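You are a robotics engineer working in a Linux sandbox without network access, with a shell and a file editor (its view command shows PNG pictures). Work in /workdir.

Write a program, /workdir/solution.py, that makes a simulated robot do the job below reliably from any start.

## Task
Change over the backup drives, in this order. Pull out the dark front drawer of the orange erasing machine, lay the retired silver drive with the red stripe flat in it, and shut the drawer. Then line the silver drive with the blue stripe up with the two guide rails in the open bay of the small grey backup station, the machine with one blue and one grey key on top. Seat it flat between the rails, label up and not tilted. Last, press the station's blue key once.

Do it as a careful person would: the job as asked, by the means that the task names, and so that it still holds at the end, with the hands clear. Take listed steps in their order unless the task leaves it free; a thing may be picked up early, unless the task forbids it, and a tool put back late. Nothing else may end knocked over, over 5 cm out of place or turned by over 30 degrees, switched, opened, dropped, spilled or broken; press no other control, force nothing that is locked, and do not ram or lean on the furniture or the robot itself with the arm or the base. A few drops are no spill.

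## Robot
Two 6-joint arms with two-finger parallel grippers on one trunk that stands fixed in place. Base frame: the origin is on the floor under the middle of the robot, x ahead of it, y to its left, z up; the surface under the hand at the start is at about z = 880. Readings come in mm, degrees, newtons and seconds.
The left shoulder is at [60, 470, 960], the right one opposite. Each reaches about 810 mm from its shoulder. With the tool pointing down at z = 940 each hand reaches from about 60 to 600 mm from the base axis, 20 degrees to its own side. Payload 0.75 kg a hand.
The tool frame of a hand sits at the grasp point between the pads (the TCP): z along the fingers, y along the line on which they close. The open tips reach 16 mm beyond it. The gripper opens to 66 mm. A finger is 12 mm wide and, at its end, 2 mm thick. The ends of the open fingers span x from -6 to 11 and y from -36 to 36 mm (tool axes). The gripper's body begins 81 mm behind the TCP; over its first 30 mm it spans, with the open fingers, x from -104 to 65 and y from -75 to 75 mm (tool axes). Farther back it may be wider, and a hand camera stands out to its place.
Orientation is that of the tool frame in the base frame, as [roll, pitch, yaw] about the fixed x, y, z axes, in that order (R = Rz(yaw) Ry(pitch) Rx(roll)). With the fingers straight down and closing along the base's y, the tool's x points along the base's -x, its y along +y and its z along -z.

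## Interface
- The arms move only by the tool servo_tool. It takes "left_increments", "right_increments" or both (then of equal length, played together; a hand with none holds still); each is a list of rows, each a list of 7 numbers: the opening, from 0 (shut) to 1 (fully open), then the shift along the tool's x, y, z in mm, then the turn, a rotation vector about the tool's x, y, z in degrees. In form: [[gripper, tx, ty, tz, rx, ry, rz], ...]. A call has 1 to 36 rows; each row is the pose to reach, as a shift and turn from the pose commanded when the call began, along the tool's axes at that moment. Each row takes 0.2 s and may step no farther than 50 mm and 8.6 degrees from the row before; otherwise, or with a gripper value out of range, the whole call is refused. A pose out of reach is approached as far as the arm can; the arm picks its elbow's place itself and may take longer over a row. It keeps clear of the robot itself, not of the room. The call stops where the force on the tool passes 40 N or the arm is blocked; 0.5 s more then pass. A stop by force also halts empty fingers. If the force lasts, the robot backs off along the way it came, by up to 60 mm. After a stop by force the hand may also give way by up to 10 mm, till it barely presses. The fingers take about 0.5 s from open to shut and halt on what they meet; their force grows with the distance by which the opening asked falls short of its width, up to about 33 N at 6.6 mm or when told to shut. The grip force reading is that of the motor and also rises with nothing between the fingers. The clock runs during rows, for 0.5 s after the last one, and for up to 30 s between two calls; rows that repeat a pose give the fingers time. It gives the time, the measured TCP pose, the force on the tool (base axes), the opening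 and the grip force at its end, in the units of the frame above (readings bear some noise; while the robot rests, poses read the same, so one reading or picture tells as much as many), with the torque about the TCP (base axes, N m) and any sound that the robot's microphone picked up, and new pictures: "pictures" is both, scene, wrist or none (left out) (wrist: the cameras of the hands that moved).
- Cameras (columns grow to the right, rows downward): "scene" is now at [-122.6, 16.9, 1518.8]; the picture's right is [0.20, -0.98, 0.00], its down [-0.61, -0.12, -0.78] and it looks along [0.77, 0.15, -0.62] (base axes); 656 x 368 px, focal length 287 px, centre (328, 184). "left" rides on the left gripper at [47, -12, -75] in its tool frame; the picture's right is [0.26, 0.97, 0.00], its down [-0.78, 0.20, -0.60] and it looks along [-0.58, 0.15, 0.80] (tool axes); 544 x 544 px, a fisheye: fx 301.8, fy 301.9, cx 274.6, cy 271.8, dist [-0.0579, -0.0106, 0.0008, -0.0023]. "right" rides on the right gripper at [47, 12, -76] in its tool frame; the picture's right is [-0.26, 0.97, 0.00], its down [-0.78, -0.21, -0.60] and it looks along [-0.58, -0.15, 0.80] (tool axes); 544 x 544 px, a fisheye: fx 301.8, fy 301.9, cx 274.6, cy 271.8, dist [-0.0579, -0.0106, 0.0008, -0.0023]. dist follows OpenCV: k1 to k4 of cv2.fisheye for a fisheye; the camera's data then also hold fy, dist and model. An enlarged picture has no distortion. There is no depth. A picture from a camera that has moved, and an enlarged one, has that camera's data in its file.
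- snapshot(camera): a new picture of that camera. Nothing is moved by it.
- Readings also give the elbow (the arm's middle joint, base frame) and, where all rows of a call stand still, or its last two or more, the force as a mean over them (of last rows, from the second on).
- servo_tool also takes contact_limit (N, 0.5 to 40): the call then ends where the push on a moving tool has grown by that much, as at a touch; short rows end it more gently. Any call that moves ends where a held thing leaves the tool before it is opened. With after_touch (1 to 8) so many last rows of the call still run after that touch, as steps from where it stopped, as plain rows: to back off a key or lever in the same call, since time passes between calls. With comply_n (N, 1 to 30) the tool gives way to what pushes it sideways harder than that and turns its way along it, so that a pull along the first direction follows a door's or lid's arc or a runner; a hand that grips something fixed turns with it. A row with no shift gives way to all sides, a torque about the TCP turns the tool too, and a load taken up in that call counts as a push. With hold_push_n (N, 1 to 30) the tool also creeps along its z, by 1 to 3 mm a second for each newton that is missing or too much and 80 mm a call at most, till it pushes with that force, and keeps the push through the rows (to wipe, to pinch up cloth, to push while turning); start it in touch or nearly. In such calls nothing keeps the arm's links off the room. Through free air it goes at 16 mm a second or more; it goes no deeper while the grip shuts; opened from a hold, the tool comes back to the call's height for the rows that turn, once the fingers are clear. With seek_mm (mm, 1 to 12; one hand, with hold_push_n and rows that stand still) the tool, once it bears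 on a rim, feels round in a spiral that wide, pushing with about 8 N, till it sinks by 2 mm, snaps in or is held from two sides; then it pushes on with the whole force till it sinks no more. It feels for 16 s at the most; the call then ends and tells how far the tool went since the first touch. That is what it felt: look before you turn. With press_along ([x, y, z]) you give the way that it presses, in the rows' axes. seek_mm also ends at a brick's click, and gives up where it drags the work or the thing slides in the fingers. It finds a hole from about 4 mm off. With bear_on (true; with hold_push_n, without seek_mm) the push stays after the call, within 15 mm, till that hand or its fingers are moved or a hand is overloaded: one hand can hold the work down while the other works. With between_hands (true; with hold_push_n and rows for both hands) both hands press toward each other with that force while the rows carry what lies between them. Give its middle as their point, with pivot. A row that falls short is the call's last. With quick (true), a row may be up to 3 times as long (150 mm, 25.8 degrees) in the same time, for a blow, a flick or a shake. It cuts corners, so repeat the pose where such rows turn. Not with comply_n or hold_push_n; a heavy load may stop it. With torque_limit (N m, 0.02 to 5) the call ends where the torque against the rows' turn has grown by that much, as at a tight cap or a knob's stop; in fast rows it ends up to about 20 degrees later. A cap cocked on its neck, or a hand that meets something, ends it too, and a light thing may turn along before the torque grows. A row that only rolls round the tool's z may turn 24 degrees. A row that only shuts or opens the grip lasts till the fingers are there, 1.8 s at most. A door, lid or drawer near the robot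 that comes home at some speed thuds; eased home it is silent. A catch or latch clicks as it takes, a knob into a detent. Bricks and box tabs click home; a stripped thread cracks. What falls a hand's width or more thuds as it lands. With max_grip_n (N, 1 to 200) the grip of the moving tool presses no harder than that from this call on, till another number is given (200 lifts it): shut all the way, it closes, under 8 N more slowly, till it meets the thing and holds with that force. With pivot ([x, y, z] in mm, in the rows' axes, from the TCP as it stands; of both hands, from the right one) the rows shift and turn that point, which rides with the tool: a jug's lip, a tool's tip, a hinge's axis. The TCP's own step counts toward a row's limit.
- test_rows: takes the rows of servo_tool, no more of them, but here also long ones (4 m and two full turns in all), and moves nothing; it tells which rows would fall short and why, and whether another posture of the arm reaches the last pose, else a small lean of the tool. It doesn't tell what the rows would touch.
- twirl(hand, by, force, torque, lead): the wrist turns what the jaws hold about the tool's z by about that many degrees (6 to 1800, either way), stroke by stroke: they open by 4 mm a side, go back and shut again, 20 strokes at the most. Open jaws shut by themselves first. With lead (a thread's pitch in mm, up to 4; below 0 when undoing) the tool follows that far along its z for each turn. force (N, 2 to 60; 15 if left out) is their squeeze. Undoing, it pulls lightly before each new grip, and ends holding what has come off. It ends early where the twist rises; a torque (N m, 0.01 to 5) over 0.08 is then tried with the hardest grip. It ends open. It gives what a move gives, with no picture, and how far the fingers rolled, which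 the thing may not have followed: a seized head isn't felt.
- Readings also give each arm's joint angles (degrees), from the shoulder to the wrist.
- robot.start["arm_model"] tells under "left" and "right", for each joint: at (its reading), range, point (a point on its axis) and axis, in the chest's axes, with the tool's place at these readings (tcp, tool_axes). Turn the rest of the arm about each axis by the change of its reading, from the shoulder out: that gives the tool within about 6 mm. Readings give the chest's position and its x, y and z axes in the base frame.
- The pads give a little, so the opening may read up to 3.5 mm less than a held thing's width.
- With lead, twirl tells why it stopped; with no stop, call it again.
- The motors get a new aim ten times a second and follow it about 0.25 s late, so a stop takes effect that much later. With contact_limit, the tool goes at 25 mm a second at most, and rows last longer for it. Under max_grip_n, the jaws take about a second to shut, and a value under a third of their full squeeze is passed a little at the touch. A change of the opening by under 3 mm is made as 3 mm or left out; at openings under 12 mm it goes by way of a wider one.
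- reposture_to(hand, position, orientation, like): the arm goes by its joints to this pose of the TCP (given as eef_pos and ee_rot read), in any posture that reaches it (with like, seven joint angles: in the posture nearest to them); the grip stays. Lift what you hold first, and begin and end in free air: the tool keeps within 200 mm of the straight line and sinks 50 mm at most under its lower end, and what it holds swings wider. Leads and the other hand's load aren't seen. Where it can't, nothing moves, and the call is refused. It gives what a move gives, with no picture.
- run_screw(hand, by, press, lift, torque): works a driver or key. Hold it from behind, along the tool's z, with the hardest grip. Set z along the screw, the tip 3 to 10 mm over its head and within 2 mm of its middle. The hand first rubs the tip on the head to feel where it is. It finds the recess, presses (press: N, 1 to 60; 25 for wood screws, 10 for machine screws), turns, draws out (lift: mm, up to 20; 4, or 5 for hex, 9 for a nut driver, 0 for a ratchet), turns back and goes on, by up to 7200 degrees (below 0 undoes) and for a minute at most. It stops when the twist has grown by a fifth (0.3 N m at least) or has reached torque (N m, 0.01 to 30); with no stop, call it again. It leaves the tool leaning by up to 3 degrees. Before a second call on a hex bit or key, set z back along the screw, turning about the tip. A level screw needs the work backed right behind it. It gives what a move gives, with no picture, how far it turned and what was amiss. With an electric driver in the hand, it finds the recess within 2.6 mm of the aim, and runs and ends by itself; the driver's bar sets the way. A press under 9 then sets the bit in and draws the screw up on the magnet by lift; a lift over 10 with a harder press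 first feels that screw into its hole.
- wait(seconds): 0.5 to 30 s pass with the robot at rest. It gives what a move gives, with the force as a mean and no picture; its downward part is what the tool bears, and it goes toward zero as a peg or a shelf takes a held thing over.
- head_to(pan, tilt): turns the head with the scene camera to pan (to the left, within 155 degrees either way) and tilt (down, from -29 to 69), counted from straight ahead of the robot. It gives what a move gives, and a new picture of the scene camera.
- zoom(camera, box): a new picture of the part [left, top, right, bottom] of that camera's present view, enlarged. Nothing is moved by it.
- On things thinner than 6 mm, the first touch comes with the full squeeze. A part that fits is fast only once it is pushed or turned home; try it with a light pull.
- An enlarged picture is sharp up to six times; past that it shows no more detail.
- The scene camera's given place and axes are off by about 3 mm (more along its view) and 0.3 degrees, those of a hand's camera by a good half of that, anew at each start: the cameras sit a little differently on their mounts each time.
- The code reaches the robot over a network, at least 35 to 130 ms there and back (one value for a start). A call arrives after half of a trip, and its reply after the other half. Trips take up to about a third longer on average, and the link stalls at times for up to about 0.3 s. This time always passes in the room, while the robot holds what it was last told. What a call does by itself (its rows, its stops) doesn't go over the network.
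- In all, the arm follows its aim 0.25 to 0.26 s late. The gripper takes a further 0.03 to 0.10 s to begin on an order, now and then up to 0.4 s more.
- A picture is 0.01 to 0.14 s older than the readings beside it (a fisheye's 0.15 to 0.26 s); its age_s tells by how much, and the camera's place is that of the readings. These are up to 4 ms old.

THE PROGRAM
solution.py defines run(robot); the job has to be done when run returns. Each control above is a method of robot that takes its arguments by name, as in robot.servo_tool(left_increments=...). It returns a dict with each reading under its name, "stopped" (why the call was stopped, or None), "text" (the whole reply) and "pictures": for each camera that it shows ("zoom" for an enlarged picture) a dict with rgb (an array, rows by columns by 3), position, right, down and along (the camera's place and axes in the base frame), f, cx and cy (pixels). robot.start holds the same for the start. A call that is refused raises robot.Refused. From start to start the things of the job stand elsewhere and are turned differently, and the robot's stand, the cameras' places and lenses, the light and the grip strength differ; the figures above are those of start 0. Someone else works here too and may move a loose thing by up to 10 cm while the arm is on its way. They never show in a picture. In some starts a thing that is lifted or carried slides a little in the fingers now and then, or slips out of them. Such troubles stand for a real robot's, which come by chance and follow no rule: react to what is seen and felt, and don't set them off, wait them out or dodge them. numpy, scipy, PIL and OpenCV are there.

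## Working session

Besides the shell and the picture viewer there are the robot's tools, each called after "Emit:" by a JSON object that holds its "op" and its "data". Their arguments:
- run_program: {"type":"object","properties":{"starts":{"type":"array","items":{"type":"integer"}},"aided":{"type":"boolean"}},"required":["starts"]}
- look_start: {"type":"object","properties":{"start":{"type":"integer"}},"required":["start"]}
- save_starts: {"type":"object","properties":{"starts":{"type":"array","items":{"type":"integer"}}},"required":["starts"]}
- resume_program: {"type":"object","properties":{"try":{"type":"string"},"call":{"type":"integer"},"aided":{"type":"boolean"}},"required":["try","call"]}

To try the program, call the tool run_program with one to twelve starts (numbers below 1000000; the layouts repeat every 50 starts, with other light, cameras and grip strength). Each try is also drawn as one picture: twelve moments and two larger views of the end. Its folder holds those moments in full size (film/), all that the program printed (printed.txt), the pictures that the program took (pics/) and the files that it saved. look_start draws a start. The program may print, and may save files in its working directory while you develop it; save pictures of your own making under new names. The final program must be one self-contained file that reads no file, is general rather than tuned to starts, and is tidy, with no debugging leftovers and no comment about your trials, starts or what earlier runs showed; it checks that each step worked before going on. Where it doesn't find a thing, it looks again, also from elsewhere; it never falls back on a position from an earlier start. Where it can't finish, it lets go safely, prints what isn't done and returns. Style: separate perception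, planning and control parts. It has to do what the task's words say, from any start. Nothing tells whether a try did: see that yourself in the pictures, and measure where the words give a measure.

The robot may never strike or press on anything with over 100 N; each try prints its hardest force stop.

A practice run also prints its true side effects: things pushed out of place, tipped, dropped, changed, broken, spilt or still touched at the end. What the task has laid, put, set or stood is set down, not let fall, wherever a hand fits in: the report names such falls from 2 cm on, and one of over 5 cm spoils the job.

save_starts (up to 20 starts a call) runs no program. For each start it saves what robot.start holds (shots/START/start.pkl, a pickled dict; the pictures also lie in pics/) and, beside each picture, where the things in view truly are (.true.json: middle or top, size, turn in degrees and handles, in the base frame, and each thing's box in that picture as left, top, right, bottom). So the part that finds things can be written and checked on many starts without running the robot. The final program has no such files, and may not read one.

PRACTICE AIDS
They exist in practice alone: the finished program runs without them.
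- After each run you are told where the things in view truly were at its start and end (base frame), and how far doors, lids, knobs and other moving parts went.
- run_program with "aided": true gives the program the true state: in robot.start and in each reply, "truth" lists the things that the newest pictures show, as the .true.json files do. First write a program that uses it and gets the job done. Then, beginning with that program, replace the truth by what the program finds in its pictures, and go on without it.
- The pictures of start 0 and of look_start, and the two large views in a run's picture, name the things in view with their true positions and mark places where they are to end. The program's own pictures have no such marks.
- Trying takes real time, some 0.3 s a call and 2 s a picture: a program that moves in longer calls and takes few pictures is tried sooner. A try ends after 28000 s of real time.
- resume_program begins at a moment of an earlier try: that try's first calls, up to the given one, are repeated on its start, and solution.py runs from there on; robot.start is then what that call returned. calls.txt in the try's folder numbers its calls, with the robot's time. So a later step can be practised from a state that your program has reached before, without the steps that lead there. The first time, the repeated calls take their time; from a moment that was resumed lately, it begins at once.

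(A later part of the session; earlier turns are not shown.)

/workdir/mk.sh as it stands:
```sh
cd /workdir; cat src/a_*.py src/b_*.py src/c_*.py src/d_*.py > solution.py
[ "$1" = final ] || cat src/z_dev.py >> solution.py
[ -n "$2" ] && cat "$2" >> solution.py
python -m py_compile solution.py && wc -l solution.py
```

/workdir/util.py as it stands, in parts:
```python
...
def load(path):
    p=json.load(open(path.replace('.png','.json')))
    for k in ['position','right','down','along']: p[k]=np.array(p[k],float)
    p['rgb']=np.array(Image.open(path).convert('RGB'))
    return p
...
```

```bash
cd /workdir && cat src/d_control.py
```

```text
# ======================================================================================
# Control
# ======================================================================================


class Setback(Exception):
    """A step went wrong; the hands are to be cleared before anything is tried again."""


class Link:
    """Calls the robot and keeps its latest readings."""

    def __init__(self, robot):
        self.robot = robot
        self.readings = robot.start

    def call(self, name, **arguments):
        try:
            reply = getattr(self.robot, name)(**arguments)
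        except self.robot.Refused as refusal:
            raise Setback(f"{name} was refused: {refusal}") from refusal
        if "left_eef_pos" in reply:
            self.readings = reply
        return reply


def between(start, end, pace):
    """Rows after start up to end: straight, the fingers swinging the short way while they roll."""
    axis = np.cross(start[:3, 2], end[:3, 2])
    sine = np.linalg.norm(axis)
    swing = axis / max(sine, 1e-9) * np.degrees(np.arctan2(sine, start[:3, 2] @ end[:3, 2]))
    roll = turn_vector((turn(swing) @ start[:3, :3]).T @ end[:3, :3])
    shift = end[:3, 3] - start[:3, 3]
    angle = np.hypot(np.linalg.norm(swing), np.linalg.norm(roll))
    count = int(np.ceil(max(np.linalg.norm(shift) / pace, angle / min(7.0, pace / 2.5), 1)))
    return [frame(start[:3, 3] + share * shift, turn(share * swing) @ start[:3, :3] @ turn(share * roll))
            for share in np.arange(1, count + 1) / count]


class Arm:
    """One arm, moved in true poses.

    The motors' readings miss the true pose by offsets in the joints, which are estimated from
    what the hand camera sees, and the soft joints trail the command, which settle makes up for.
    """

    OFFSET_DOUBT = np.array([1.2, 0.8, 1.1, 3.0, 2.5, 3.0])
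    POSTURE_DOUBT = np.array([3.0, 3.0, 3.0, 0.8, 0.8, 0.8])

    def __init__(self, link, side):
        self.link, self.side = link, side
        self.model = link.robot.start["arm_model"][side]
        self.command = self.read_pose()
        self.opening = min(self.gap() / FULL_GAP, 1.0)
        self.forget_offsets()

    def forget_offsets(self):
        self.offsets, self.leftover = np.zeros(6), np.zeros(6)
        self.doubt = np.diag(self.OFFSET_DOUBT ** 2)

    def reading(self, name):
        return self.link.readings[f"{self.side}_{name}"]

    def gap(self):
        return self.reading("finger_gap")

    def read_pose(self):
        rotation = Rotation.from_euler("xyz", self.reading("ee_rot"), degrees=True).as_matrix()
        return frame(self.reading("eef_pos"), rotation)

    def jacobian(self):
        """The hand's shift and turn for a degree in each joint that moves."""
        link = frame(self.link.readings["chest position"], np.transpose(self.link.readings["chest axes"]))
        joints = (self.model[key] for key in ("at", "range", "point", "axis"))
        columns = []
        for angle, at, (low, high), point, axis in zip(self.reading("joint angles"), *joints):
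            if low < high:
                lever = self.reading("eef_pos") - place(link, point)
                columns.append(np.r_[np.radians(np.cross(link[:3, :3] @ axis, lever)), link[:3, :3] @ axis])
            link = link @ frame(point, turn(np.multiply(axis, angle - at))) @ frame(np.negative(point))
        return np.transpose(columns)

    def error(self):
        return self.jacobian() @ self.offsets + self.leftover

    def pose(self):
        return displaced(self.read_pose(), self.error())

    def play(self, commands, opening=None, pace=30.0, rest=0, **options):
        """Send commands as rows. opening is one value for all of them, or one for each."""
        openings = np.broadcast_to(self.opening if opening is None else opening, len(commands))
        rows = []
        for start, end, value in zip([self.command, *commands], commands, openings):
            rows += [(pose, float(value)) for pose in between(start, end, pace)]
        rows += rows[-1:] * rest
        for first in range(0, len(rows), 36):
            batch = rows[first:first + 36]
            steps = [(inverse(self.command) @ pose, value) for pose, value in batch]
            increments = [[value, *step[:3, 3].tolist(), *turn_vector(step[:3, :3]).tolist()] for step, value in steps]
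            reply = self.link.call("servo_tool", **{f"{self.side}_increments": increments}, **options)
            self.command, self.opening = batch[-1]
            if reply["stopped"] or "out of reach" in reply["text"]:
                self.command = self.read_pose()
                raise Setback(f"the {self.side} arm was stopped: {reply['stopped'] or 'out of reach'}")
        return reply

    def go(self, *poses, **options):
        """Move through free air."""
        error = self.error()
        return self.play([displaced(pose, -error) for pose in poses], **options)

    def follow(self, *poses, start=None, pace=12.0, **options):
        """Move on while keeping the command's lead over start, by default the present pose."""
        lead = difference(self.command, self.pose() if start is None else start)
        return self.play([displaced(pose, lead) for pose in poses], pace=pace, **options)

    def settle(self, pose, tolerance=1.5, tries=7):
        """Go to a pose and correct the command until the hand is there."""
        for _ in range(tries):
            miss = difference(pose, self.pose())
            if np.linalg.norm(miss * (1, 1, 1, 1.5, 1.5, 1.5)) < tolerance:
                return
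            if np.linalg.norm(difference(self.command, self.read_pose())[:3]) > 45:
                raise Setback(f"the {self.side} hand is held up")
            self.follow(pose)

    def sight(self, parts, thing):
        """Correct the offsets by a thing whose pose is known; returns whether it was seen."""
        picture = self.play([self.command], rest=1, pictures="wrist")["pictures"][self.side]
        hand, jacobian = self.read_pose(), self.jacobian()
        expected = jacobian @ self.offsets
        covariance = jacobian @ self.doubt @ jacobian.T + np.diag(self.POSTURE_DOUBT ** 2)
        guess = hand @ inverse(displaced(hand, expected)) @ thing
        fit = match(View(picture, hand, self.gap()), parts, guess, covariance, frame(hand[:3, 3]))
        error = difference(thing @ inverse(fit.pose) @ hand, hand)
        surprise = np.linalg.solve(covariance, error - expected)
        if fit.quality < 0.55 or fit.seen < 0.25 or surprise @ (error - expected) > 30:
            return False
        self.offsets = self.offsets + self.doubt @ jacobian.T @ surprise
        self.doubt = self.doubt - self.doubt @ jacobian.T @ np.linalg.solve(covariance, jacobian @ self.doubt)
        self.doubt = self.doubt + 0.2 ** 2 * np.eye(6)
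        self.leftover = error - jacobian @ self.offsets
        return True

    def approach(self, look, parts, thing, name):
        """Go to a look pose and get the hand's true pose from the thing there."""
        self.go(look, opening=1.0)
        if not self.sight(parts, thing):
            self.forget_offsets()
            raise Setback(f"the {self.side} camera doesn't see the {name} where it was")

    def press_on(self, contact, opening, depth):
        """Come down on a surface until the command leads the halted fingertip by about depth."""
        for height in (28, 14, 6):
            self.follow(shifted(contact, (0, 0, height)), opening=opening, pace=20.0)
        for _ in range(3):
            miss = difference(contact, self.pose())
            if np.linalg.norm(miss[:2]) < 2:
                break
            self.follow(shifted(contact, (0, 0, min(6, -miss[2]))))
        self.follow(shifted(contact, (0, 0, -depth)), pace=5.0)

    def holds_drive(self):
        return self.opening == 0 and 4 < self.gap() < 14

    def park(self):
        """Go to the park pose, and make it the command again after whatever stop there was."""
        pose = park_pose(self.side)
        self.play([pose], opening=1.0, pace=40.0)
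        rotation = Rotation.from_matrix(pose[:3, :3]).as_euler("xyz", degrees=True)
        self.link.call("reposture_to", hand=self.side, position=pose[:3, 3].tolist(),
                       orientation=rotation.tolist(), like=list(self.reading("joint angles")))

    def withdraw(self, back=45.0, up=50.0):
        """Back out along the fingers, rise, and park."""
        out = self.pose() @ frame((0, 0, -back))
        self.follow(out, shifted(out, (0, 0, up)), pace=20.0)
        self.park()


class Job:
    """The steps of the changeover; each is checked with the scene camera and tried again."""

    def __init__(self, robot):
        self.link = Link(robot)
        self.eyes = Eyes(self.link)
        self.arms = {side: Arm(self.link, side) for side in SHOULDERS}
        self.drawer_open = False

    @property
    def site(self):
        return self.eyes.site

    def clear_hands(self):
        for arm in self.arms.values():
            if np.linalg.norm(difference(arm.command, park_pose(arm.side))) > 1:
                arm.withdraw()

    def attempt(self, step, tries):
        """Repeat a step until it says that its part is done."""
        for _ in range(tries):
            try:
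                if step():
                    return True
            except Setback as setback:
                print(f"Setback: {setback}")
            self.clear_hands()
        return False

    def survey(self):
        for arm in self.arms.values():
            position = arm.command[:3, 3]
            arm.play([frame((min(position[0], 260), position[1], 1125), aim(0, 90))], pace=40.0)
            arm.park()
        return any(self.eyes.survey() for _ in Eyes.HEAD_POSES)

    def find(self, colour):
        found = self.eyes.drive(colour)
        if found is None:
            self.eyes.survey()
            raise Setback(f"the {colour} drive is not in sight")
        return found

    def touch(self, touch, colour, drive):
        if touch is None:
            raise Setback(f"no hand can get at the {colour} drive")
        arm = self.arms[touch.side]
        arm.approach(look_pose(touch.path[0][:3, :3], drive), DRIVES[colour], drive, f"{colour} drive")
        arm.press_on(touch.path[0], touch.opening, 7.0)
        arm.follow(*touch.path[1:], start=touch.path[0], pace=8.0)
        arm.follow(shifted(touch.path[-1], (0, 0, 70)), start=touch.path[-1], pace=25.0)
        arm.park()

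    def pick_up(self, arm, colour, drive):
        """Take a drive by its overhanging end; returns its pose in the hand, nose away from it."""
        look, way_in, in_hand = plan_grasp(self.site, arm.side, drive)
        arm.approach(look, DRIVES[colour], drive, f"{colour} drive")
        for pose in way_in:
            arm.settle(pose, 3.0, 3)
        arm.settle(way_in[-1], 2.0, 3)
        arm.play([arm.command] * 10, opening=np.linspace(0.9, 0, 10), rest=3)
        if not arm.holds_drive():
            raise Setback(f"the fingers missed the {colour} drive")
        return in_hand

    def measure_grip(self, arm, colour, in_hand, reverse=False):
        if not arm.holds_drive():
            raise Setback(f"the {colour} drive slipped out")
        hand, flip = arm.pose(), level(0, 0, 0, 180 * reverse)
        drive = self.eyes.held_drive(colour, hand @ in_hand @ flip, hand)
        return in_hand if drive is None else inverse(hand) @ drive @ flip

    def pull_drawer(self):
        arm = self.arms["right"]
        travel = knob_travel(self.eyes.view_of_eraser(self.site.eraser), self.site.eraser)
        if travel > DRAWER_TRAVEL - 8:
            self.drawer_open = True
            return
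        arm.approach(drawer_hand(self.site, -65 - travel, 35), ERASER, self.site.eraser, "eraser")
        arm.settle(drawer_hand(self.site, -30 - travel, 4), 3.0, 3)
        grip = drawer_hand(self.site, -2 - travel)
        arm.settle(grip, 2.0)
        arm.play([arm.command], opening=0.0, rest=3)
        if arm.gap() < 6:
            raise Setback("the fingers missed the knob")
        out = drawer_hand(self.site, -2 - DRAWER_TRAVEL)
        arm.follow(out, start=grip, pace=10.0)
        for _ in range(4):
            before = arm.pose()
            arm.follow(shifted(before, -4 * self.site.eraser[:3, 0]))
            if place(inverse(self.site.eraser), before[:3, 3])[0] < KNOB[0] - DRAWER_TRAVEL:
                break
        arm.play([arm.command], opening=1.0, rest=2)

    def lay_in_tray(self, drive):
        arm, eraser = self.arms["right"], self.site.eraser
        reverse = abs(wrap(yaw_of(drive) - yaw_of(eraser))) > 90
        lane = place(inverse(eraser), drive[:3, 3])[1]
        in_hand = self.pick_up(arm, "red", drive)

        def hand(x, y, z, pitch):
            return nose_at(eraser, x, y, z, pitch) @ inverse(in_hand)

        arm.follow(shifted(arm.pose(), (0, 0, 28)))
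        arm.follow(hand(-120, lane, 20, GRASP_DIP))
        in_hand = self.measure_grip(arm, "red", in_hand, reverse)
        arm.settle(hand(-40, lane, 85, 32), 8.0, 3)
        arm.settle(hand(-28, 0, 82, 40), 8.0, 2)
        arm.sight(ERASER, eraser)
        arm.settle(hand(-26, 0, TRAY_FLOOR + 14, 40), 3.0, 3)
        arm.settle(hand(-6, 0, TRAY_FLOOR + 4, 40), 2.5, 3)
        arm.follow(hand(-5, 0, TRAY_FLOOR, 40))
        if not arm.holds_drive():
            raise Setback("the red drive slipped out")
        poses, openings = plan_tray_release(self.site, arm.side, arm.pose(), -5)
        arm.follow(*poses, opening=openings)
        arm.follow(poses[-1])
        arm.follow(shifted(poses[-1], -6 * eraser[:3, 0] + (0, 0, 2)), pace=3.0)
        arm.follow(arm.pose() @ frame((0, 0, -40)), pace=5.0)

    def stow_red(self):
        """One move toward the red drive lying in the open drawer; returns whether it does."""
        drive, clutter = self.find("red")
        if self.drawer_open and lies_in_tray(self.site, drive):
            return True
        if abs(drive[2, 3] - DRIVE_Z) > 1:
            raise Setback("the red drive lies neither on the desk nor flat in the drawer")
        if not is_ready(self.site, drive, "red"):
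            self.touch(plan_staging(self.site, drive, "red", clutter), "red", drive)
        elif not self.drawer_open:
            self.pull_drawer()
        else:
            self.lay_in_tray(drive)
        return False

    def shut_drawer(self):
        arm, eraser = self.arms["right"], self.site.eraser
        gap = drawer_gap(self.eyes.view_of_eraser(eraser), eraser)
        if gap is not None and gap < 2:
            return True
        travel = DRAWER_TRAVEL if gap is None else gap
        contact = PANEL_FRONT - KNOB[0] - FINGERTIP
        arm.go(drawer_hand(self.site, contact - travel - 50, 45), opening=1.0)
        arm.settle(drawer_hand(self.site, contact - travel - 12, 6), 3.0, 4)
        for x in np.linspace(-travel, 0, int(travel / 40) + 2)[1:]:
            arm.follow(drawer_hand(self.site, contact + x - 4, 6), pace=8.0)
        arm.follow(drawer_hand(self.site, contact + 5, 6), pace=3.0)
        return False

    def lay_in_bay(self, drive):
        arm, station = self.arms["left"], self.site.station
        in_hand = self.pick_up(arm, "blue", drive)

        def hand(x, z):
            return nose_at(station, x, 0, z, GRASP_DIP) @ inverse(in_hand)

        arm.follow(shifted(arm.pose(), (0, 0, 28)))
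        arm.follow(shifted(arm.pose(), 60 * station[:3, 0]))
        in_hand = self.measure_grip(arm, "blue", in_hand)
        arm.settle(hand(-125, 26), 6.0, 3)
        for height, tolerance in ((22, 4.0), (12, 1.5), (8, 1.0)):
            tip = place(inverse(station) @ hand(0, 0), (0, 0, FINGERTIP))[0]
            nose = max(DECK_FRONT + 2 - tip, -16)
            arm.settle(hand(nose, height), tolerance, 6)
            in_hand = self.measure_grip(arm, "blue", in_hand)
        arm.settle(hand(nose, 6), 1.0, 4)
        arm.settle(hand(nose, 2.5), 1.5, 3)
        arm.follow(hand(nose, -0.5), pace=3.0)
        self.measure_grip(arm, "blue", in_hand)
        arm.play([arm.command] * 12, opening=np.linspace(0.22, 1, 12), rest=1)
        arm.follow(shifted(arm.pose(), -45 * station[:3, 0]))

    def seat_blue(self):
        """One move toward the blue drive being seated in the bay; returns whether it is."""
        drive, clutter = self.find("blue")
        if is_on_deck(self.site, drive):
            if is_seated(self.site, drive):
                return True
            self.touch(plan_seating(self.site, drive), "blue", drive)
        elif abs(drive[2, 3] - DRIVE_Z) > 1:
            raise Setback("the blue drive lies neither on the desk nor on the station's deck")
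        elif not is_ready(self.site, drive, "blue"):
            self.touch(plan_staging(self.site, drive, "blue", clutter), "blue", drive)
        else:
            self.lay_in_bay(drive)
        return False

    def press_key(self):
        arm = self.arms["left"]
        look, contact = plan_key(self.site)
        arm.approach(look, STATION, self.site.station, "station")
        arm.press_on(contact, 0.0, 4.0)
        for depth in range(6):
            arm.play([shifted(arm.command, (0, 0, -3))], pictures="both")
        arm.withdraw()
        self.eyes.view_of_station(self.site.station)
        return True

    def run(self):
        if not self.survey():
            print("Not done: the desk and the two machines were not found.")
            return
        steps = [
            ("lay the red drive in the eraser's drawer", self.stow_red, 20),
            ("shut the drawer", self.shut_drawer, 5),
            ("seat the blue drive in the bay", self.seat_blue, 24),
            ("press the blue key", self.press_key, 1),
        ]
        for k, (_, step, tries) in enumerate(steps):
            if not self.attempt(step, tries):
                print("Not done: " + "; ".join(name for name, _, _ in steps[k:]) + ".")
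                return
        print("Done.")


def run(robot):
    Job(robot).run()
```

```bash
cd /workdir && sh mk.sh
```

```text
1179 solution.py
```

Emit:
{"op": "run_program", "data": {"starts": [0], "aided": true}}

```text
start 0: the program ran to its end; ended at 412 s after 251 calls; force stops 0; side effects: none; picture: runs/012_start0/film.png
truly, at the start (base frame, mm): degausser tray middle [506.0, -50.0, 928.0], slid to 0.0 (shut 0.0, open 145.0); retired drive middle [316.0, 112.0, 885.0], turned 160.0 degrees; weekly backup drive middle [291.0, 269.0, 885.0], turned -131.0 degrees; backup station bay top [577.0, 250.0, 920.0], turned -90.0 degrees; backup station backup key middle [665.0, 278.0, 968.0], slid to -0.0 (shut 0.0, open 2.0); drive crusher lever middle [506.0, -420.0, 1241.0], turned to -0.0 degrees (shut 0.0, open 52.0); voice recorder middle [305.0, 460.0, 889.0], turned -76.0 degrees; drive crusher ram middle [540.0, -420.0, 972.0], slid to 0.0 (shut 0.0, open 30.0); backup station middle [595.0, 250.0, 922.0], turned -90.0 degrees; backup station verify key middle [665.0, 222.0, 968.0], slid to -0.0 (shut 0.0, open 2.0); microfiche drawer middle [392.0, 171.0, 740.0], slid to 0.0 (shut 0.0, open 343.0); recorder charger middle [601.0, 450.0, 900.0], turned -90.0 degrees; degausser erase key middle [462.0, -120.0, 1015.0], slid to -0.0 (shut 0.0, open 2.0); dictation deck erase key middle [490.0, 595.0, 928.0], slid to -0.0 (shut 0.0, open 2.0); degausser middle [595.0, -50.0, 965.0], turned -90.0 degrees
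truly, at the end (base frame, mm): degausser tray middle [506.0, -50.0, 928.0], slid to 0.0 (shut 0.0, open 145.0); retired drive middle [331.0, -3.0, 885.0], turned 101.0 degrees; degausser tray inside top [544.0, -50.0, 919.0], turned -90.0 degrees; weekly backup drive middle [291.0, 269.0, 885.0], turned -131.0 degrees; backup station bay top [577.0, 250.0, 920.0], turned -90.0 degrees; backup station backup key middle [665.0, 278.0, 968.0], slid to -0.0 (shut 0.0, open 2.0); voice recorder middle [305.0, 460.0, 889.0], turned -76.0 degrees; drive crusher lever middle [506.0, -420.0, 1241.0], turned to -0.0 degrees (shut 0.0, open 52.0); drive crusher ram middle [540.0, -420.0, 972.0], slid to 0.0 (shut 0.0, open 30.0); dictation cassette middle [275.0, 650.0, 884.0], turned -102.0 degrees; dictation deck stop key middle [490.0, 645.0, 928.0], slid to -0.0 (shut 0.0, open 2.0); degausser erase key middle [462.0, -120.0, 1015.0], slid to -0.0 (shut 0.0, open 2.0); dictation deck play key middle [490.0, 695.0, 928.0], slid to -0.0 (shut 0.0, open 2.0); dictation cassette middle [305.0, 760.0, 884.0], turned -81.0 degrees; index d drawer middle [404.0, 547.0, 742.0], slid to 0.0 (shut 0.0, open 343.0); recorder charger middle [601.0, 450.0, 900.0], turned -90.0 degrees
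truly, parts that move: degausser tray slides from 0 (shut) to 145 (open) mm: 0 at the start, 0 to 0 on the way, 0 at the end; backup station backup key slides from 0 (shut) to 2 (open) mm: -0 at the start, -0 to -0 on the way, -0 at the end; drive crusher lever turns from 0 (shut) to 52 (open) degrees: -0 at the start, -0 to -0 on the way, -0 at the end; drive crusher ram slides from 0 (shut) to 30 (open) mm: 0 at the start, 0 to 0 on the way, 0 at the end; backup station verify key slides from 0 (shut) to 2 (open) mm: -0 at the start, -0 to -0 on the way, -0 at the end; microfiche drawer slides from 0 (shut) to 343 (open) mm: 0 at the start, 0 to 0 on the way, 0 at the end; degausser erase key slides from 0 (shut) to 2 (open) mm: -0 at the start, -0 to -0 on the way, -0 at the end; dictation deck erase key slides from 0 (shut) to 2 (open) mm: -0 at the start, -0 to -0 on the way, -0 at the end
Not done: lay the red drive in the eraser's drawer; shut the drawer; seat the blue drive in the bay; press the blue key.
```

```bash
cd /workdir && ls runs/012_start0 | head -20; grep -v settle runs/012_start0/dev.txt | head -120
```

```text
c007_scene.json
c007_scene.png
c008_zoom.json
c008_zoom.png
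c009_zoom.json
c009_zoom.png
c010_zoom.json
c010_zoom.png
c011_zoom.json
c011_zoom.png
c012_zoom.json
c012_zoom.png
c014_left.json
c014_left.png
c023_zoom.json
c023_zoom.png
c024_zoom.json
c024_zoom.png
c026_left.json
c026_left.png
[ 10] survey True setback -0.7 [198.6   0.  880. ] yaw -0.3 tilt 0.0 [461.9 -48.7 880. ] yaw -0.4 tilt 0.0 [573.7 250.7 920. ] yaw -0.2 tilt 0.0
[ 12] drive red [313.7 113.3 889.5] yaw 70.0 tilt 0.0 q 1.00 1.00 true [316.0, 112.0, 885.0] 70 0 inset 114.5
[ 12] touch ('left', 'swing', array([277.6, 119.8, 902.7]), array([31.4, 25. , -0. ]), -78)
[ 14] sight left True q 1.00 1.00 err [-3.4 -1.8 -0.8 -0.5  0.8  2.9] left [-0.5 -0.  -0.1 -0.  -0.1  0.2]
[ 18] press miss [ 0.6 -0.2  4.5 -1.4 -1.1  0.1] lead [-0.8 -1.5  0.9] F [1.2, -1.6, 6.8]
[ 24] drive red [282.7  55.5 889.5] yaw 70.3 tilt 0.0 q 0.99 0.99 true [285.0, 54.0, 885.0] 70 0 inset 83.9
[ 24] touch ('left', 'swing', array([246.6,  61.9, 902.7]), array([31.4, 25.1, -0. ]), -79)
[ 26] sight left True q 1.00 1.00 err [-3.7 -1.7 -1.  -0.3  0.8  2.8] left [-0.3 -0.1 -0.2  0.  -0.1  0.1]
[ 30] press miss [-1.5 -0.4  0.9 -1.2 -0.5 -0.2] lead [ 1.3 -1.2  7.9] F [2.6, -8.8, 3.5]
[ 36] drive red [304.2  37.6 889.5] yaw 48.7 tilt 0.0 q 0.99 0.99 true [307.0, 36.0, 885.0] 49 0 inset 105.4
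[ 36] touch ('left', 'swing', array([273. ,  56.7, 902.7]), array([26.6, 12.3, -0. ]), -57)
[ 38] sight left True q 1.00 1.00 err [-4.3 -1.1 -1.1 -0.3  0.8  2.8] left [-0.6  0.5 -0.2 -0.  -0.1  0.1]
[ 42] press miss [ 0.2 -0.6  2.4 -1.  -0.5 -0.2] lead [-0.  -0.6  9.2] F [6.7, -9.4, 2.7]
[ 48] drive red [307.6  34.5 889.5] yaw 45.2 tilt 0.0 q 0.98 0.98 true [310.0, 33.0, 885.0] 45 0 inset 108.8
[ 48] touch ('left', 'swing', array([277.6,  55.6, 902.7]), array([25.3, 10.4, -0. ]), -54)
[ 50] sight left True q 1.00 1.00 err [-4.6 -1.2 -1.1 -0.1  0.7  2.8] left [-0.6  0.4 -0.1  0.  -0.1  0.1]
[ 54] press miss [-0.1 -1.9  5.9 -1.6 -0.7 -0.3] lead [-0.1 -0.2  2.5] F [1.3, -3.8, 5.1]
[ 60] drive red [318.2  21.8 889.5] yaw 31.2 tilt 0.0 q 0.93 0.93 true [321.0, 20.0, 885.0] 31 0 inset 119.4
[ 60] touch ('left', 'swing', array([294.1,  49.5, 902.7]), array([19.3,  3.8, -0. ]), -39)
[ 62] sight left True q 1.00 1.00 err [-4.9 -1.1 -1.3 -0.   0.8  2.7] left [-0.6  0.6 -0.2  0.  -0.1  0.1]
[ 66] press miss [ 0.8  0.   3.  -1.  -0.5  0.1] lead [ 1.1 -1.1 10.2] F [6.5, -10.0, 1.6]
[ 72] drive red [318.2  21.8 889.5] yaw 31.2 tilt 0.0 q 0.93 0.93 true [321.0, 20.0, 885.0] 31 0 inset 119.5
[ 72] touch ('left', 'swing', array([294.2,  49.5, 902.7]), array([19.3,  3.8, -0. ]), -39)
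[ 74] sight left True q 1.00 1.00 err [-5.3 -1.2 -1.   0.   0.7  2.7] left [-0.7  0.4  0.1  0.  -0.1  0.1]
[ 79] press miss [ 1.1 -1.4  3.9 -1.2 -0.8 -0. ] lead [ 1.8 -0.8  8.9] F [5.4, -9.8, 3.5]
[ 85] drive red [318.2  21.8 889.5] yaw 31.2 tilt 0.0 q 0.92 0.92 true [321.0, 20.0, 885.0] 31 0 inset 119.4
[ 85] touch ('left', 'swing', array([294.1,  49.5, 902.7]), array([19.3,  3.8, -0. ]), -39)
[ 87] sight left True q 1.00 1.00 err [-5.2 -1.1 -1.  -0.   0.7  2.7] left [-0.5  0.4 -0.  -0.  -0.1  0.1]
[ 91] press miss [-0.6 -0.5  5.  -1.4 -0.7 -0.2] lead [ 0.5 -1.8  5.1] F [4.1, -5.3, 5.4]
[ 97] drive red [323.4  12.2 889.5] yaw 22.9 tilt 0.0 q 0.90 0.90 true [326.0, 11.0, 885.0] 23 0 inset 124.8
[ 97] touch ('left', 'swing', array([303.7,  43. , 902.7]), array([15.1,  0.6, -0. ]), -31)
[ 99] sight left True q 1.00 1.00 err [-5.3 -0.6 -1.1  0.   0.7  2.7] left [-0.5  0.8 -0.1 -0.1 -0.1  0. ]
[103] press miss [-1.1  0.8  1.8 -0.7 -0.6  0. ] lead [ 1.3 -0.7 11.5] F [7.1, -11.6, 2.7]
[109] drive red [323.5  12.2 889.5] yaw 22.8 tilt 0.0 q 0.90 0.90 true [326.0, 11.0, 885.0] 23 0 inset 124.8
[109] touch ('left', 'swing', array([303.7,  43.1, 902.7]), array([15.1,  0.6, -0. ]), -31)
[111] sight left True q 1.00 1.00 err [-5.2 -0.8 -1.   0.1  0.7  2.6] left [-0.4  0.6 -0.1  0.  -0.1  0. ]
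[115] press miss [ 2.8 -0.5  2.8 -1.2 -0.8  0.1] lead [ 0.7 -0.2  9.4] F [6.0, -9.0, 3.4]
[121] drive red [323.4  12.2 889.5] yaw 22.9 tilt 0.0 q 0.90 0.90 true [326.0, 11.0, 885.0] 23 0 inset 124.8
[121] touch ('left', 'swing', array([303.7,  43. , 902.7]), array([15.1,  0.6, -0. ]), -31)
[123] sight left True q 1.00 1.00 err [-5.3 -0.6 -1.  -0.   0.7  2.7] left [-0.5  0.6 -0.1 -0.1 -0.1  0.1]
[127] press miss [-0.2  0.2  1.2 -0.8 -0.7  0.1] lead [ 0.1 -2.1 10.4] F [7.9, -11.1, 2.9]
[133] drive red [323.6  12.  889.5] yaw 22.6 tilt 0.0 q 0.90 0.90 true [326.0, 11.0, 885.0] 23 0 inset 124.9
[133] touch ('left', 'swing', array([304. ,  43. , 902.7]), array([14.9,  0.5, -0. ]), -31)
[135] sight left True q 1.00 1.00 err [-5.3 -0.9 -1.2  0.1  0.6  2.7] left [-0.4  0.3 -0.3 -0.1 -0.1  0. ]
[139] press miss [ 0.  -1.1  1.5 -1.2 -0.6 -0.2] lead [ 0.  -1.4 12.9] F [7.3, -11.1, 1.8]
[145] drive red [323.6  12.  889.5] yaw 22.6 tilt 0.0 q 0.90 0.90 true [326.0, 11.0, 885.0] 23 0 inset 125.0
[145] touch ('left', 'swing', array([304. ,  43. , 902.7]), array([14.9,  0.5, -0. ]), -31)
[147] sight left True q 1.00 1.00 err [-5.4 -0.8 -0.9  0.1  0.6  2.7] left [-0.4  0.4 -0.1 -0.1 -0.1  0. ]
[151] press miss [ 0.5 -1.5  1.6 -1.2 -0.8 -0.2] lead [ 2.1  0.  12.1] F [3.5, -5.2, 1.5]
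[157] drive red [323.6  12.  889.5] yaw 22.6 tilt 0.0 q 0.90 0.90 true [326.0, 11.0, 885.0] 23 0 inset 124.9
[157] touch ('left', 'swing', array([304. ,  43. , 902.7]), array([14.9,  0.5, -0. ]), -31)
[159] sight left True q 1.00 1.00 err [-5.3 -0.8 -1.2  0.1  0.6  2.7] left [-0.3  0.5 -0.2 -0.1 -0.1  0. ]
[163] press miss [-0.5  0.9 -0.8 -1.2 -0.5 -0.4] lead [ 1.5 -1.2  9.9] F [9.5, -14.8, 7.9]
[169] drive red [326.1   6.4 889.5] yaw 17.6 tilt 0.0 q 0.88 0.88 true [329.0, 5.0, 885.0] 18 0 inset 127.4
[169] touch ('left', 'swing', array([309.2,  39. , 902.7]), array([12.2, -1.1, -0. ]), -26)
[171] sight left True q 1.00 1.00 err [-5.2 -0.6 -1.2  0.1  0.6  2.6] left [-0.3  0.7 -0.2 -0.1 -0.1 -0. ]
[175] press miss [-1.2  0.  -0.  -0.8 -0.6 -0.1] lead [ 0.4 -2.3 13.5] F [7.7, -12.9, 1.2]
[181] drive red [326.1   6.4 889.5] yaw 17.6 tilt 0.0 q 0.89 0.89 true [329.0, 5.0, 885.0] 18 0 inset 127.4
[181] touch ('left', 'swing', array([309.2,  39. , 902.7]), array([12.2, -1.1, -0. ]), -26)
[183] sight left True q 1.00 1.00 err [-5.5 -0.8 -1.2  0.1  0.6  2.6] left [-0.5  0.5 -0.3 -0.1 -0.1  0. ]
[187] press miss [ 0.4  0.6  4.4 -1.2 -0.5  0.2] lead [ 0.3 -1.7  5.4] F [4.9, -5.9, 4.3]
[193] drive red [327.4   1.9 889.5] yaw 14.2 tilt 0.0 q 0.88 0.88 true [330.0, 0.0, 885.0] 14 0 inset 128.8
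[193] touch ('left', 'swing', array([312.5,  35.4, 902.7]), array([10.2, -2. , -0. ]), -23)
[195] sight left True q 1.00 1.00 err [-5.4 -0.5 -1.1  0.1  0.5  2.6] left [-0.5  0.9 -0.2 -0.1 -0.2 -0. ]
[199] press miss [ 0.  -0.8  4.4 -1.1 -0.8 -0. ] lead [ 0.2 -1.6  8.6] F [4.3, -7.9, 4.0]
[205] drive red [327.4   1.9 889.5] yaw 14.2 tilt 0.0 q 0.88 0.88 true [330.0, 0.0, 885.0] 14 0 inset 128.8
[205] touch ('left', 'swing', array([312.5,  35.4, 902.7]), array([10.2, -2. , -0. ]), -23)
[207] sight left True q 1.00 1.00 err [-5.3 -0.5 -1.1  0.1  0.5  2.6] left [-0.5  0.8 -0.3 -0.1 -0.2  0. ]
[211] press miss [-1.  -0.9  3.6 -1.  -0.5 -0. ] lead [ 0.6 -0.2 10.2] F [5.5, -10.8, 4.9]
[217] drive red [327.4   1.9 889.5] yaw 14.2 tilt 0.0 q 0.87 0.87 true [330.0, 0.0, 885.0] 14 0 inset 128.8
[217] touch ('left', 'swing', array([312.5,  35.4, 902.7]), array([10.2, -2. , -0. ]), -23)
[219] sight left True q 1.00 1.00 err [-5.3 -0.3 -1.2  0.1  0.6  2.6] left [-0.4  0.7 -0.2 -0.2 -0.1  0. ]
[223] press miss [ 0.9  0.3  2.7 -1.  -0.6  0.3] lead [ 0.7 -1.2 10.8] F [6.7, -10.0, 2.4]
[229] drive red [327.4   1.9 889.5] yaw 14.2 tilt 0.0 q 0.88 0.88 true [330.0, 0.0, 885.0] 14 0 inset 128.8
[229] touch ('left', 'swing', array([312.5,  35.4, 902.7]), array([10.2, -2. , -0. ]), -22)
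[231] sight left True q 1.00 1.00 err [-5.3 -0.5 -1.2  0.1  0.5  2.6] left [-0.5  0.7 -0.3 -0.2 -0.2  0. ]
[235] press miss [ 1.3 -0.2  3.8 -1.  -0.6  0.2] lead [ 1.2 -0.2  8.1] F [5.1, -8.3, 4.8]
[241] drive red [327.4   1.9 889.5] yaw 14.2 tilt 0.0 q 0.88 0.88 true [330.0, 0.0, 885.0] 14 0 inset 128.8
[241] touch ('left', 'swing', array([312.5,  35.4, 902.7]), array([10.2, -2. , -0. ]), -23)
[243] sight left True q 1.00 1.00 err [-5.4 -0.5 -1.3  0.1  0.6  2.6] left [-0.5  0.7 -0.3 -0.2 -0.1 -0. ]
[247] press miss [ 1.9 -0.1  5.5 -1.2 -0.8  0.1] lead [-0.4 -1.8  4.6] F [4.2, -4.5, 5.5]
```

```bash
cd /workdir && cat > lg.py <<'E'
import pickle,sys,numpy as np
from scipy.spatial.transform import Rotation as R
np.set_printoptions(precision=1,suppress=True,linewidth=200)
d,a,b=sys.argv[1],int(sys.argv[2]),int(sys.argv[3])
import glob
d=glob.glob(f'runs/{d}*')[0]
L=pickle.load(open(d+'/log.pkl','rb'))
last=None
for n,name,k,r in L:
    if name!='state':
        last=(n,name,k,r)
        if a<=n<=b and name!='servo_tool': print(n,name)
        continue
    if a<=n<=b:
        s=k; rr=last[3]
        e=lambda M:R.from_matrix(M[:3,:3]).as_euler('xyz',True)
        rows=len(last[2].get(s+'_increments',[]))
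        print(n,s[0],f'{rows:2d}','t%.0f'%rr['clock'],'pose',r['pose'][:3,3],e(r['pose']),'lead',r['cmd'][:3,3]-r['read'][:3,3],R.from_matrix(r['cmd'][:3,:3]@r['read'][:3,:3].T).as_rotvec(True),'F',np.array(rr[s+'_wrist_force']),'gap',rr[s+'_finger_gap'])
E
python lg.py 012 12 47; sed -n 1,40p runs/012_start0/printed.txt
```

```text
12 zoom
13 l 12 t17 pose [333.6 124.7 965.8] [-176.5   -0.5 -177.2] lead [ 1.7 -3.4  8.4] [-1.2 -0.6 -0. ] F [-9.7 12.8 -2.9] gap 66.0
14 l  2 t18 pose [333.8 123.9 965.8] [-176.4   -0.5 -177.2] lead [ 1.5 -2.6  8.4] [-1.1 -0.6 -0. ] F [-10.1  13.3  -2.4] gap 66.0
15 l  4 t20 pose [280.  117.4 920.5] [-176.3   -0.8 -177.2] lead [-1.   0.5 18.6] [-2.  -1.3  0.1] F [ 11.1 -15.4  -1. ] gap 66.0
16 l  1 t21 pose [277.1 121.  917.3] [-175.3   -0.1 -177.2] lead [-0.4 -0.6 17.9] [-2.  -1.4  0.1] F [  8.1 -15.8  -1.8] gap 66.0
17 l  1 t22 pose [277.5 121.  914.1] [-174.7    0.3 -177.1] lead [-0.2 -1.8 12.5] [-1.4 -1.1 -0. ] F [  6.9 -10.5   0.2] gap 66.0
18 l  4 t23 pose [278.2 119.6 907.2] [-173.9    1.  -177.1] lead [-0.8 -1.5  0.9] [ 0.  -0.1 -0.1] F [ 1.2 -1.6  6.8] gap 66.0
19 l 27 t29 pose [304.7 145.5 904.2] [-175.9    0.9  104.7] lead [ 4.1 -2.8  4. ] [-0.5 -0.6 -0.3] F [-10.9  12.7  -2.1] gap 66.0
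20 l  3 t31 pose [306.9 144.1 959.6] [-175.    -1.1  104.2] lead [ 1.8 -1.7 18.6] [-2.3 -1.9  0.1] F [-0.4 -0.7 -9.9] gap 66.0
21 l 12 t34 pose [ 261.8  417.4 1114.2] [-179.6   -2.  -178.2] lead [-3.2  2.6  9.9] [-0.3 -1.8  0.7] F [ 1.2 -1.1 -8.2] gap 66.0
22 reposture_to
23 zoom
24 zoom
25 l 13 t39 pose [299.2  72.8 968.4] [-176.9   -1.  -176.6] lead [ 2.8 -7.6  5.9] [-1.2 -0.4 -0. ] F [-9.5 15.  -3.7] gap 66.0
26 l  2 t40 pose [299.2  71.7 968.5] [-176.8   -1.  -176.6] lead [ 2.8 -6.5  5.8] [-1.1 -0.4 -0. ] F [-9.  15.4 -3.4] gap 66.0
27 l  4 t42 pose [249.8  59.7 918.1] [-176.6   -0.9 -176.8] lead [-0.3 -3.7 18.4] [-2.3 -1.3  0. ] F [  9.8 -17.5  -0.8] gap 66.0
28 l  1 t43 pose [247.5  60.7 916.9] [-175.4    0.2 -176.8] lead [-1.2 -2.5 18.2] [-2.4 -1.  -0.1] F [  9.  -17.8  -1.3] gap 66.0
29 l  1 t44 pose [245.7  61.  911.2] [-175.     0.1 -176.6] lead [-0.2 -1.6 15.7] [-2.2 -0.9 -0.4] F [  8.1 -15.6   0.4] gap 66.0
30 l  4 t45 pose [245.2  61.5 903.6] [-174.1    0.4 -177.1] lead [ 1.3 -1.2  7.9] [-1.  -0.5 -0.2] F [ 2.6 -8.8  3.5] gap 66.0
31 l 27 t51 pose [274.1  87.8 906.2] [-175.7    1.3  104.3] lead [ 3.8 -2.8  5.4] [-0.8 -0.5 -0.2] F [-9.6 14.8 -2.3] gap 66.0
32 l  3 t52 pose [275.2  86.4 958.6] [-174.9   -0.7  103.8] lead [ 2.6 -1.6 23. ] [-2.6 -1.6  0.2] F [ 0.7 -0.8 -8. ] gap 66.0
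33 l 12 t56 pose [ 260.4  416.9 1116.4] [-179.6   -2.  -177.7] lead [-1.5  3.   7.5] [-0.3 -1.8  0.2] F [ 2.1 -0.9 -8.3] gap 66.0
34 reposture_to
35 zoom
36 zoom
37 l 14 t61 pose [323.3  40.5 966.9] [-176.3   -1.5  161.8] lead [ 1.4 -2.   7.4] [-1.  -0.5 -0.1] F [-11.7  18.6  -5.7] gap 66.0
38 l  2 t62 pose [324.3  38.8 966.6] [-176.3   -1.6  161.8] lead [ 0.4 -0.4  7.7] [-1.  -0.5 -0.1] F [-12.5  19.3  -5.5] gap 66.0
39 l  4 t64 pose [273.3  57.6 918.2] [-176.2   -1.1  161.6] lead [ 0.1 -0.7 20.2] [-2.2 -1.2 -0. ] F [ 10.5 -18.7  -0.9] gap 66.0
40 l  1 t65 pose [273.7  57.1 916.6] [-175.5   -0.2  161.7] lead [-0.6 -1.  20.4] [-2.5 -1.3 -0.2] F [ 11.4 -18.3  -0.1] gap 66.0
41 l  1 t66 pose [272.3  56.9 910.5] [-175.     0.1  161.4] lead [ 0.2 -1.2 18.6] [-2.2 -1.3 -0.1] F [  9.9 -18.3  -1.6] gap 66.0
42 l  3 t67 pose [273.2  56.2 905. ] [-174.5    0.8  161.3] lead [-0.  -0.6  9.2] [-1.2 -0.8  0.2] F [ 6.7 -9.4  2.7] gap 66.0
43 l 19 t71 pose [296.8  70.3 907.7] [-175.9    1.5  104.7] lead [ 2.9 -2.7  6.6] [-0.8 -0.6 -0.3] F [-3.9  5.1  1.9] gap 66.0
44 l  3 t72 pose [298.9  69.  959.1] [-175.1   -0.4  104. ] lead [ 0.7 -1.6 25.2] [-2.4 -1.8  0.2] F [-0.7 -0.4 -8.4] gap 66.0
45 l 12 t76 pose [ 257.5  418.6 1113.6] [-179.8   -2.1 -177.9] lead [ 0.8  1.9 10.1] [-0.5 -1.9  0.4] F [ 2.1 -1.3 -8.4] gap 66.0
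46 reposture_to
47 zoom
Not done: lay the red drive in the eraser's drawer; shut the drawer; seat the blue drive in the bay; press the blue key.
```

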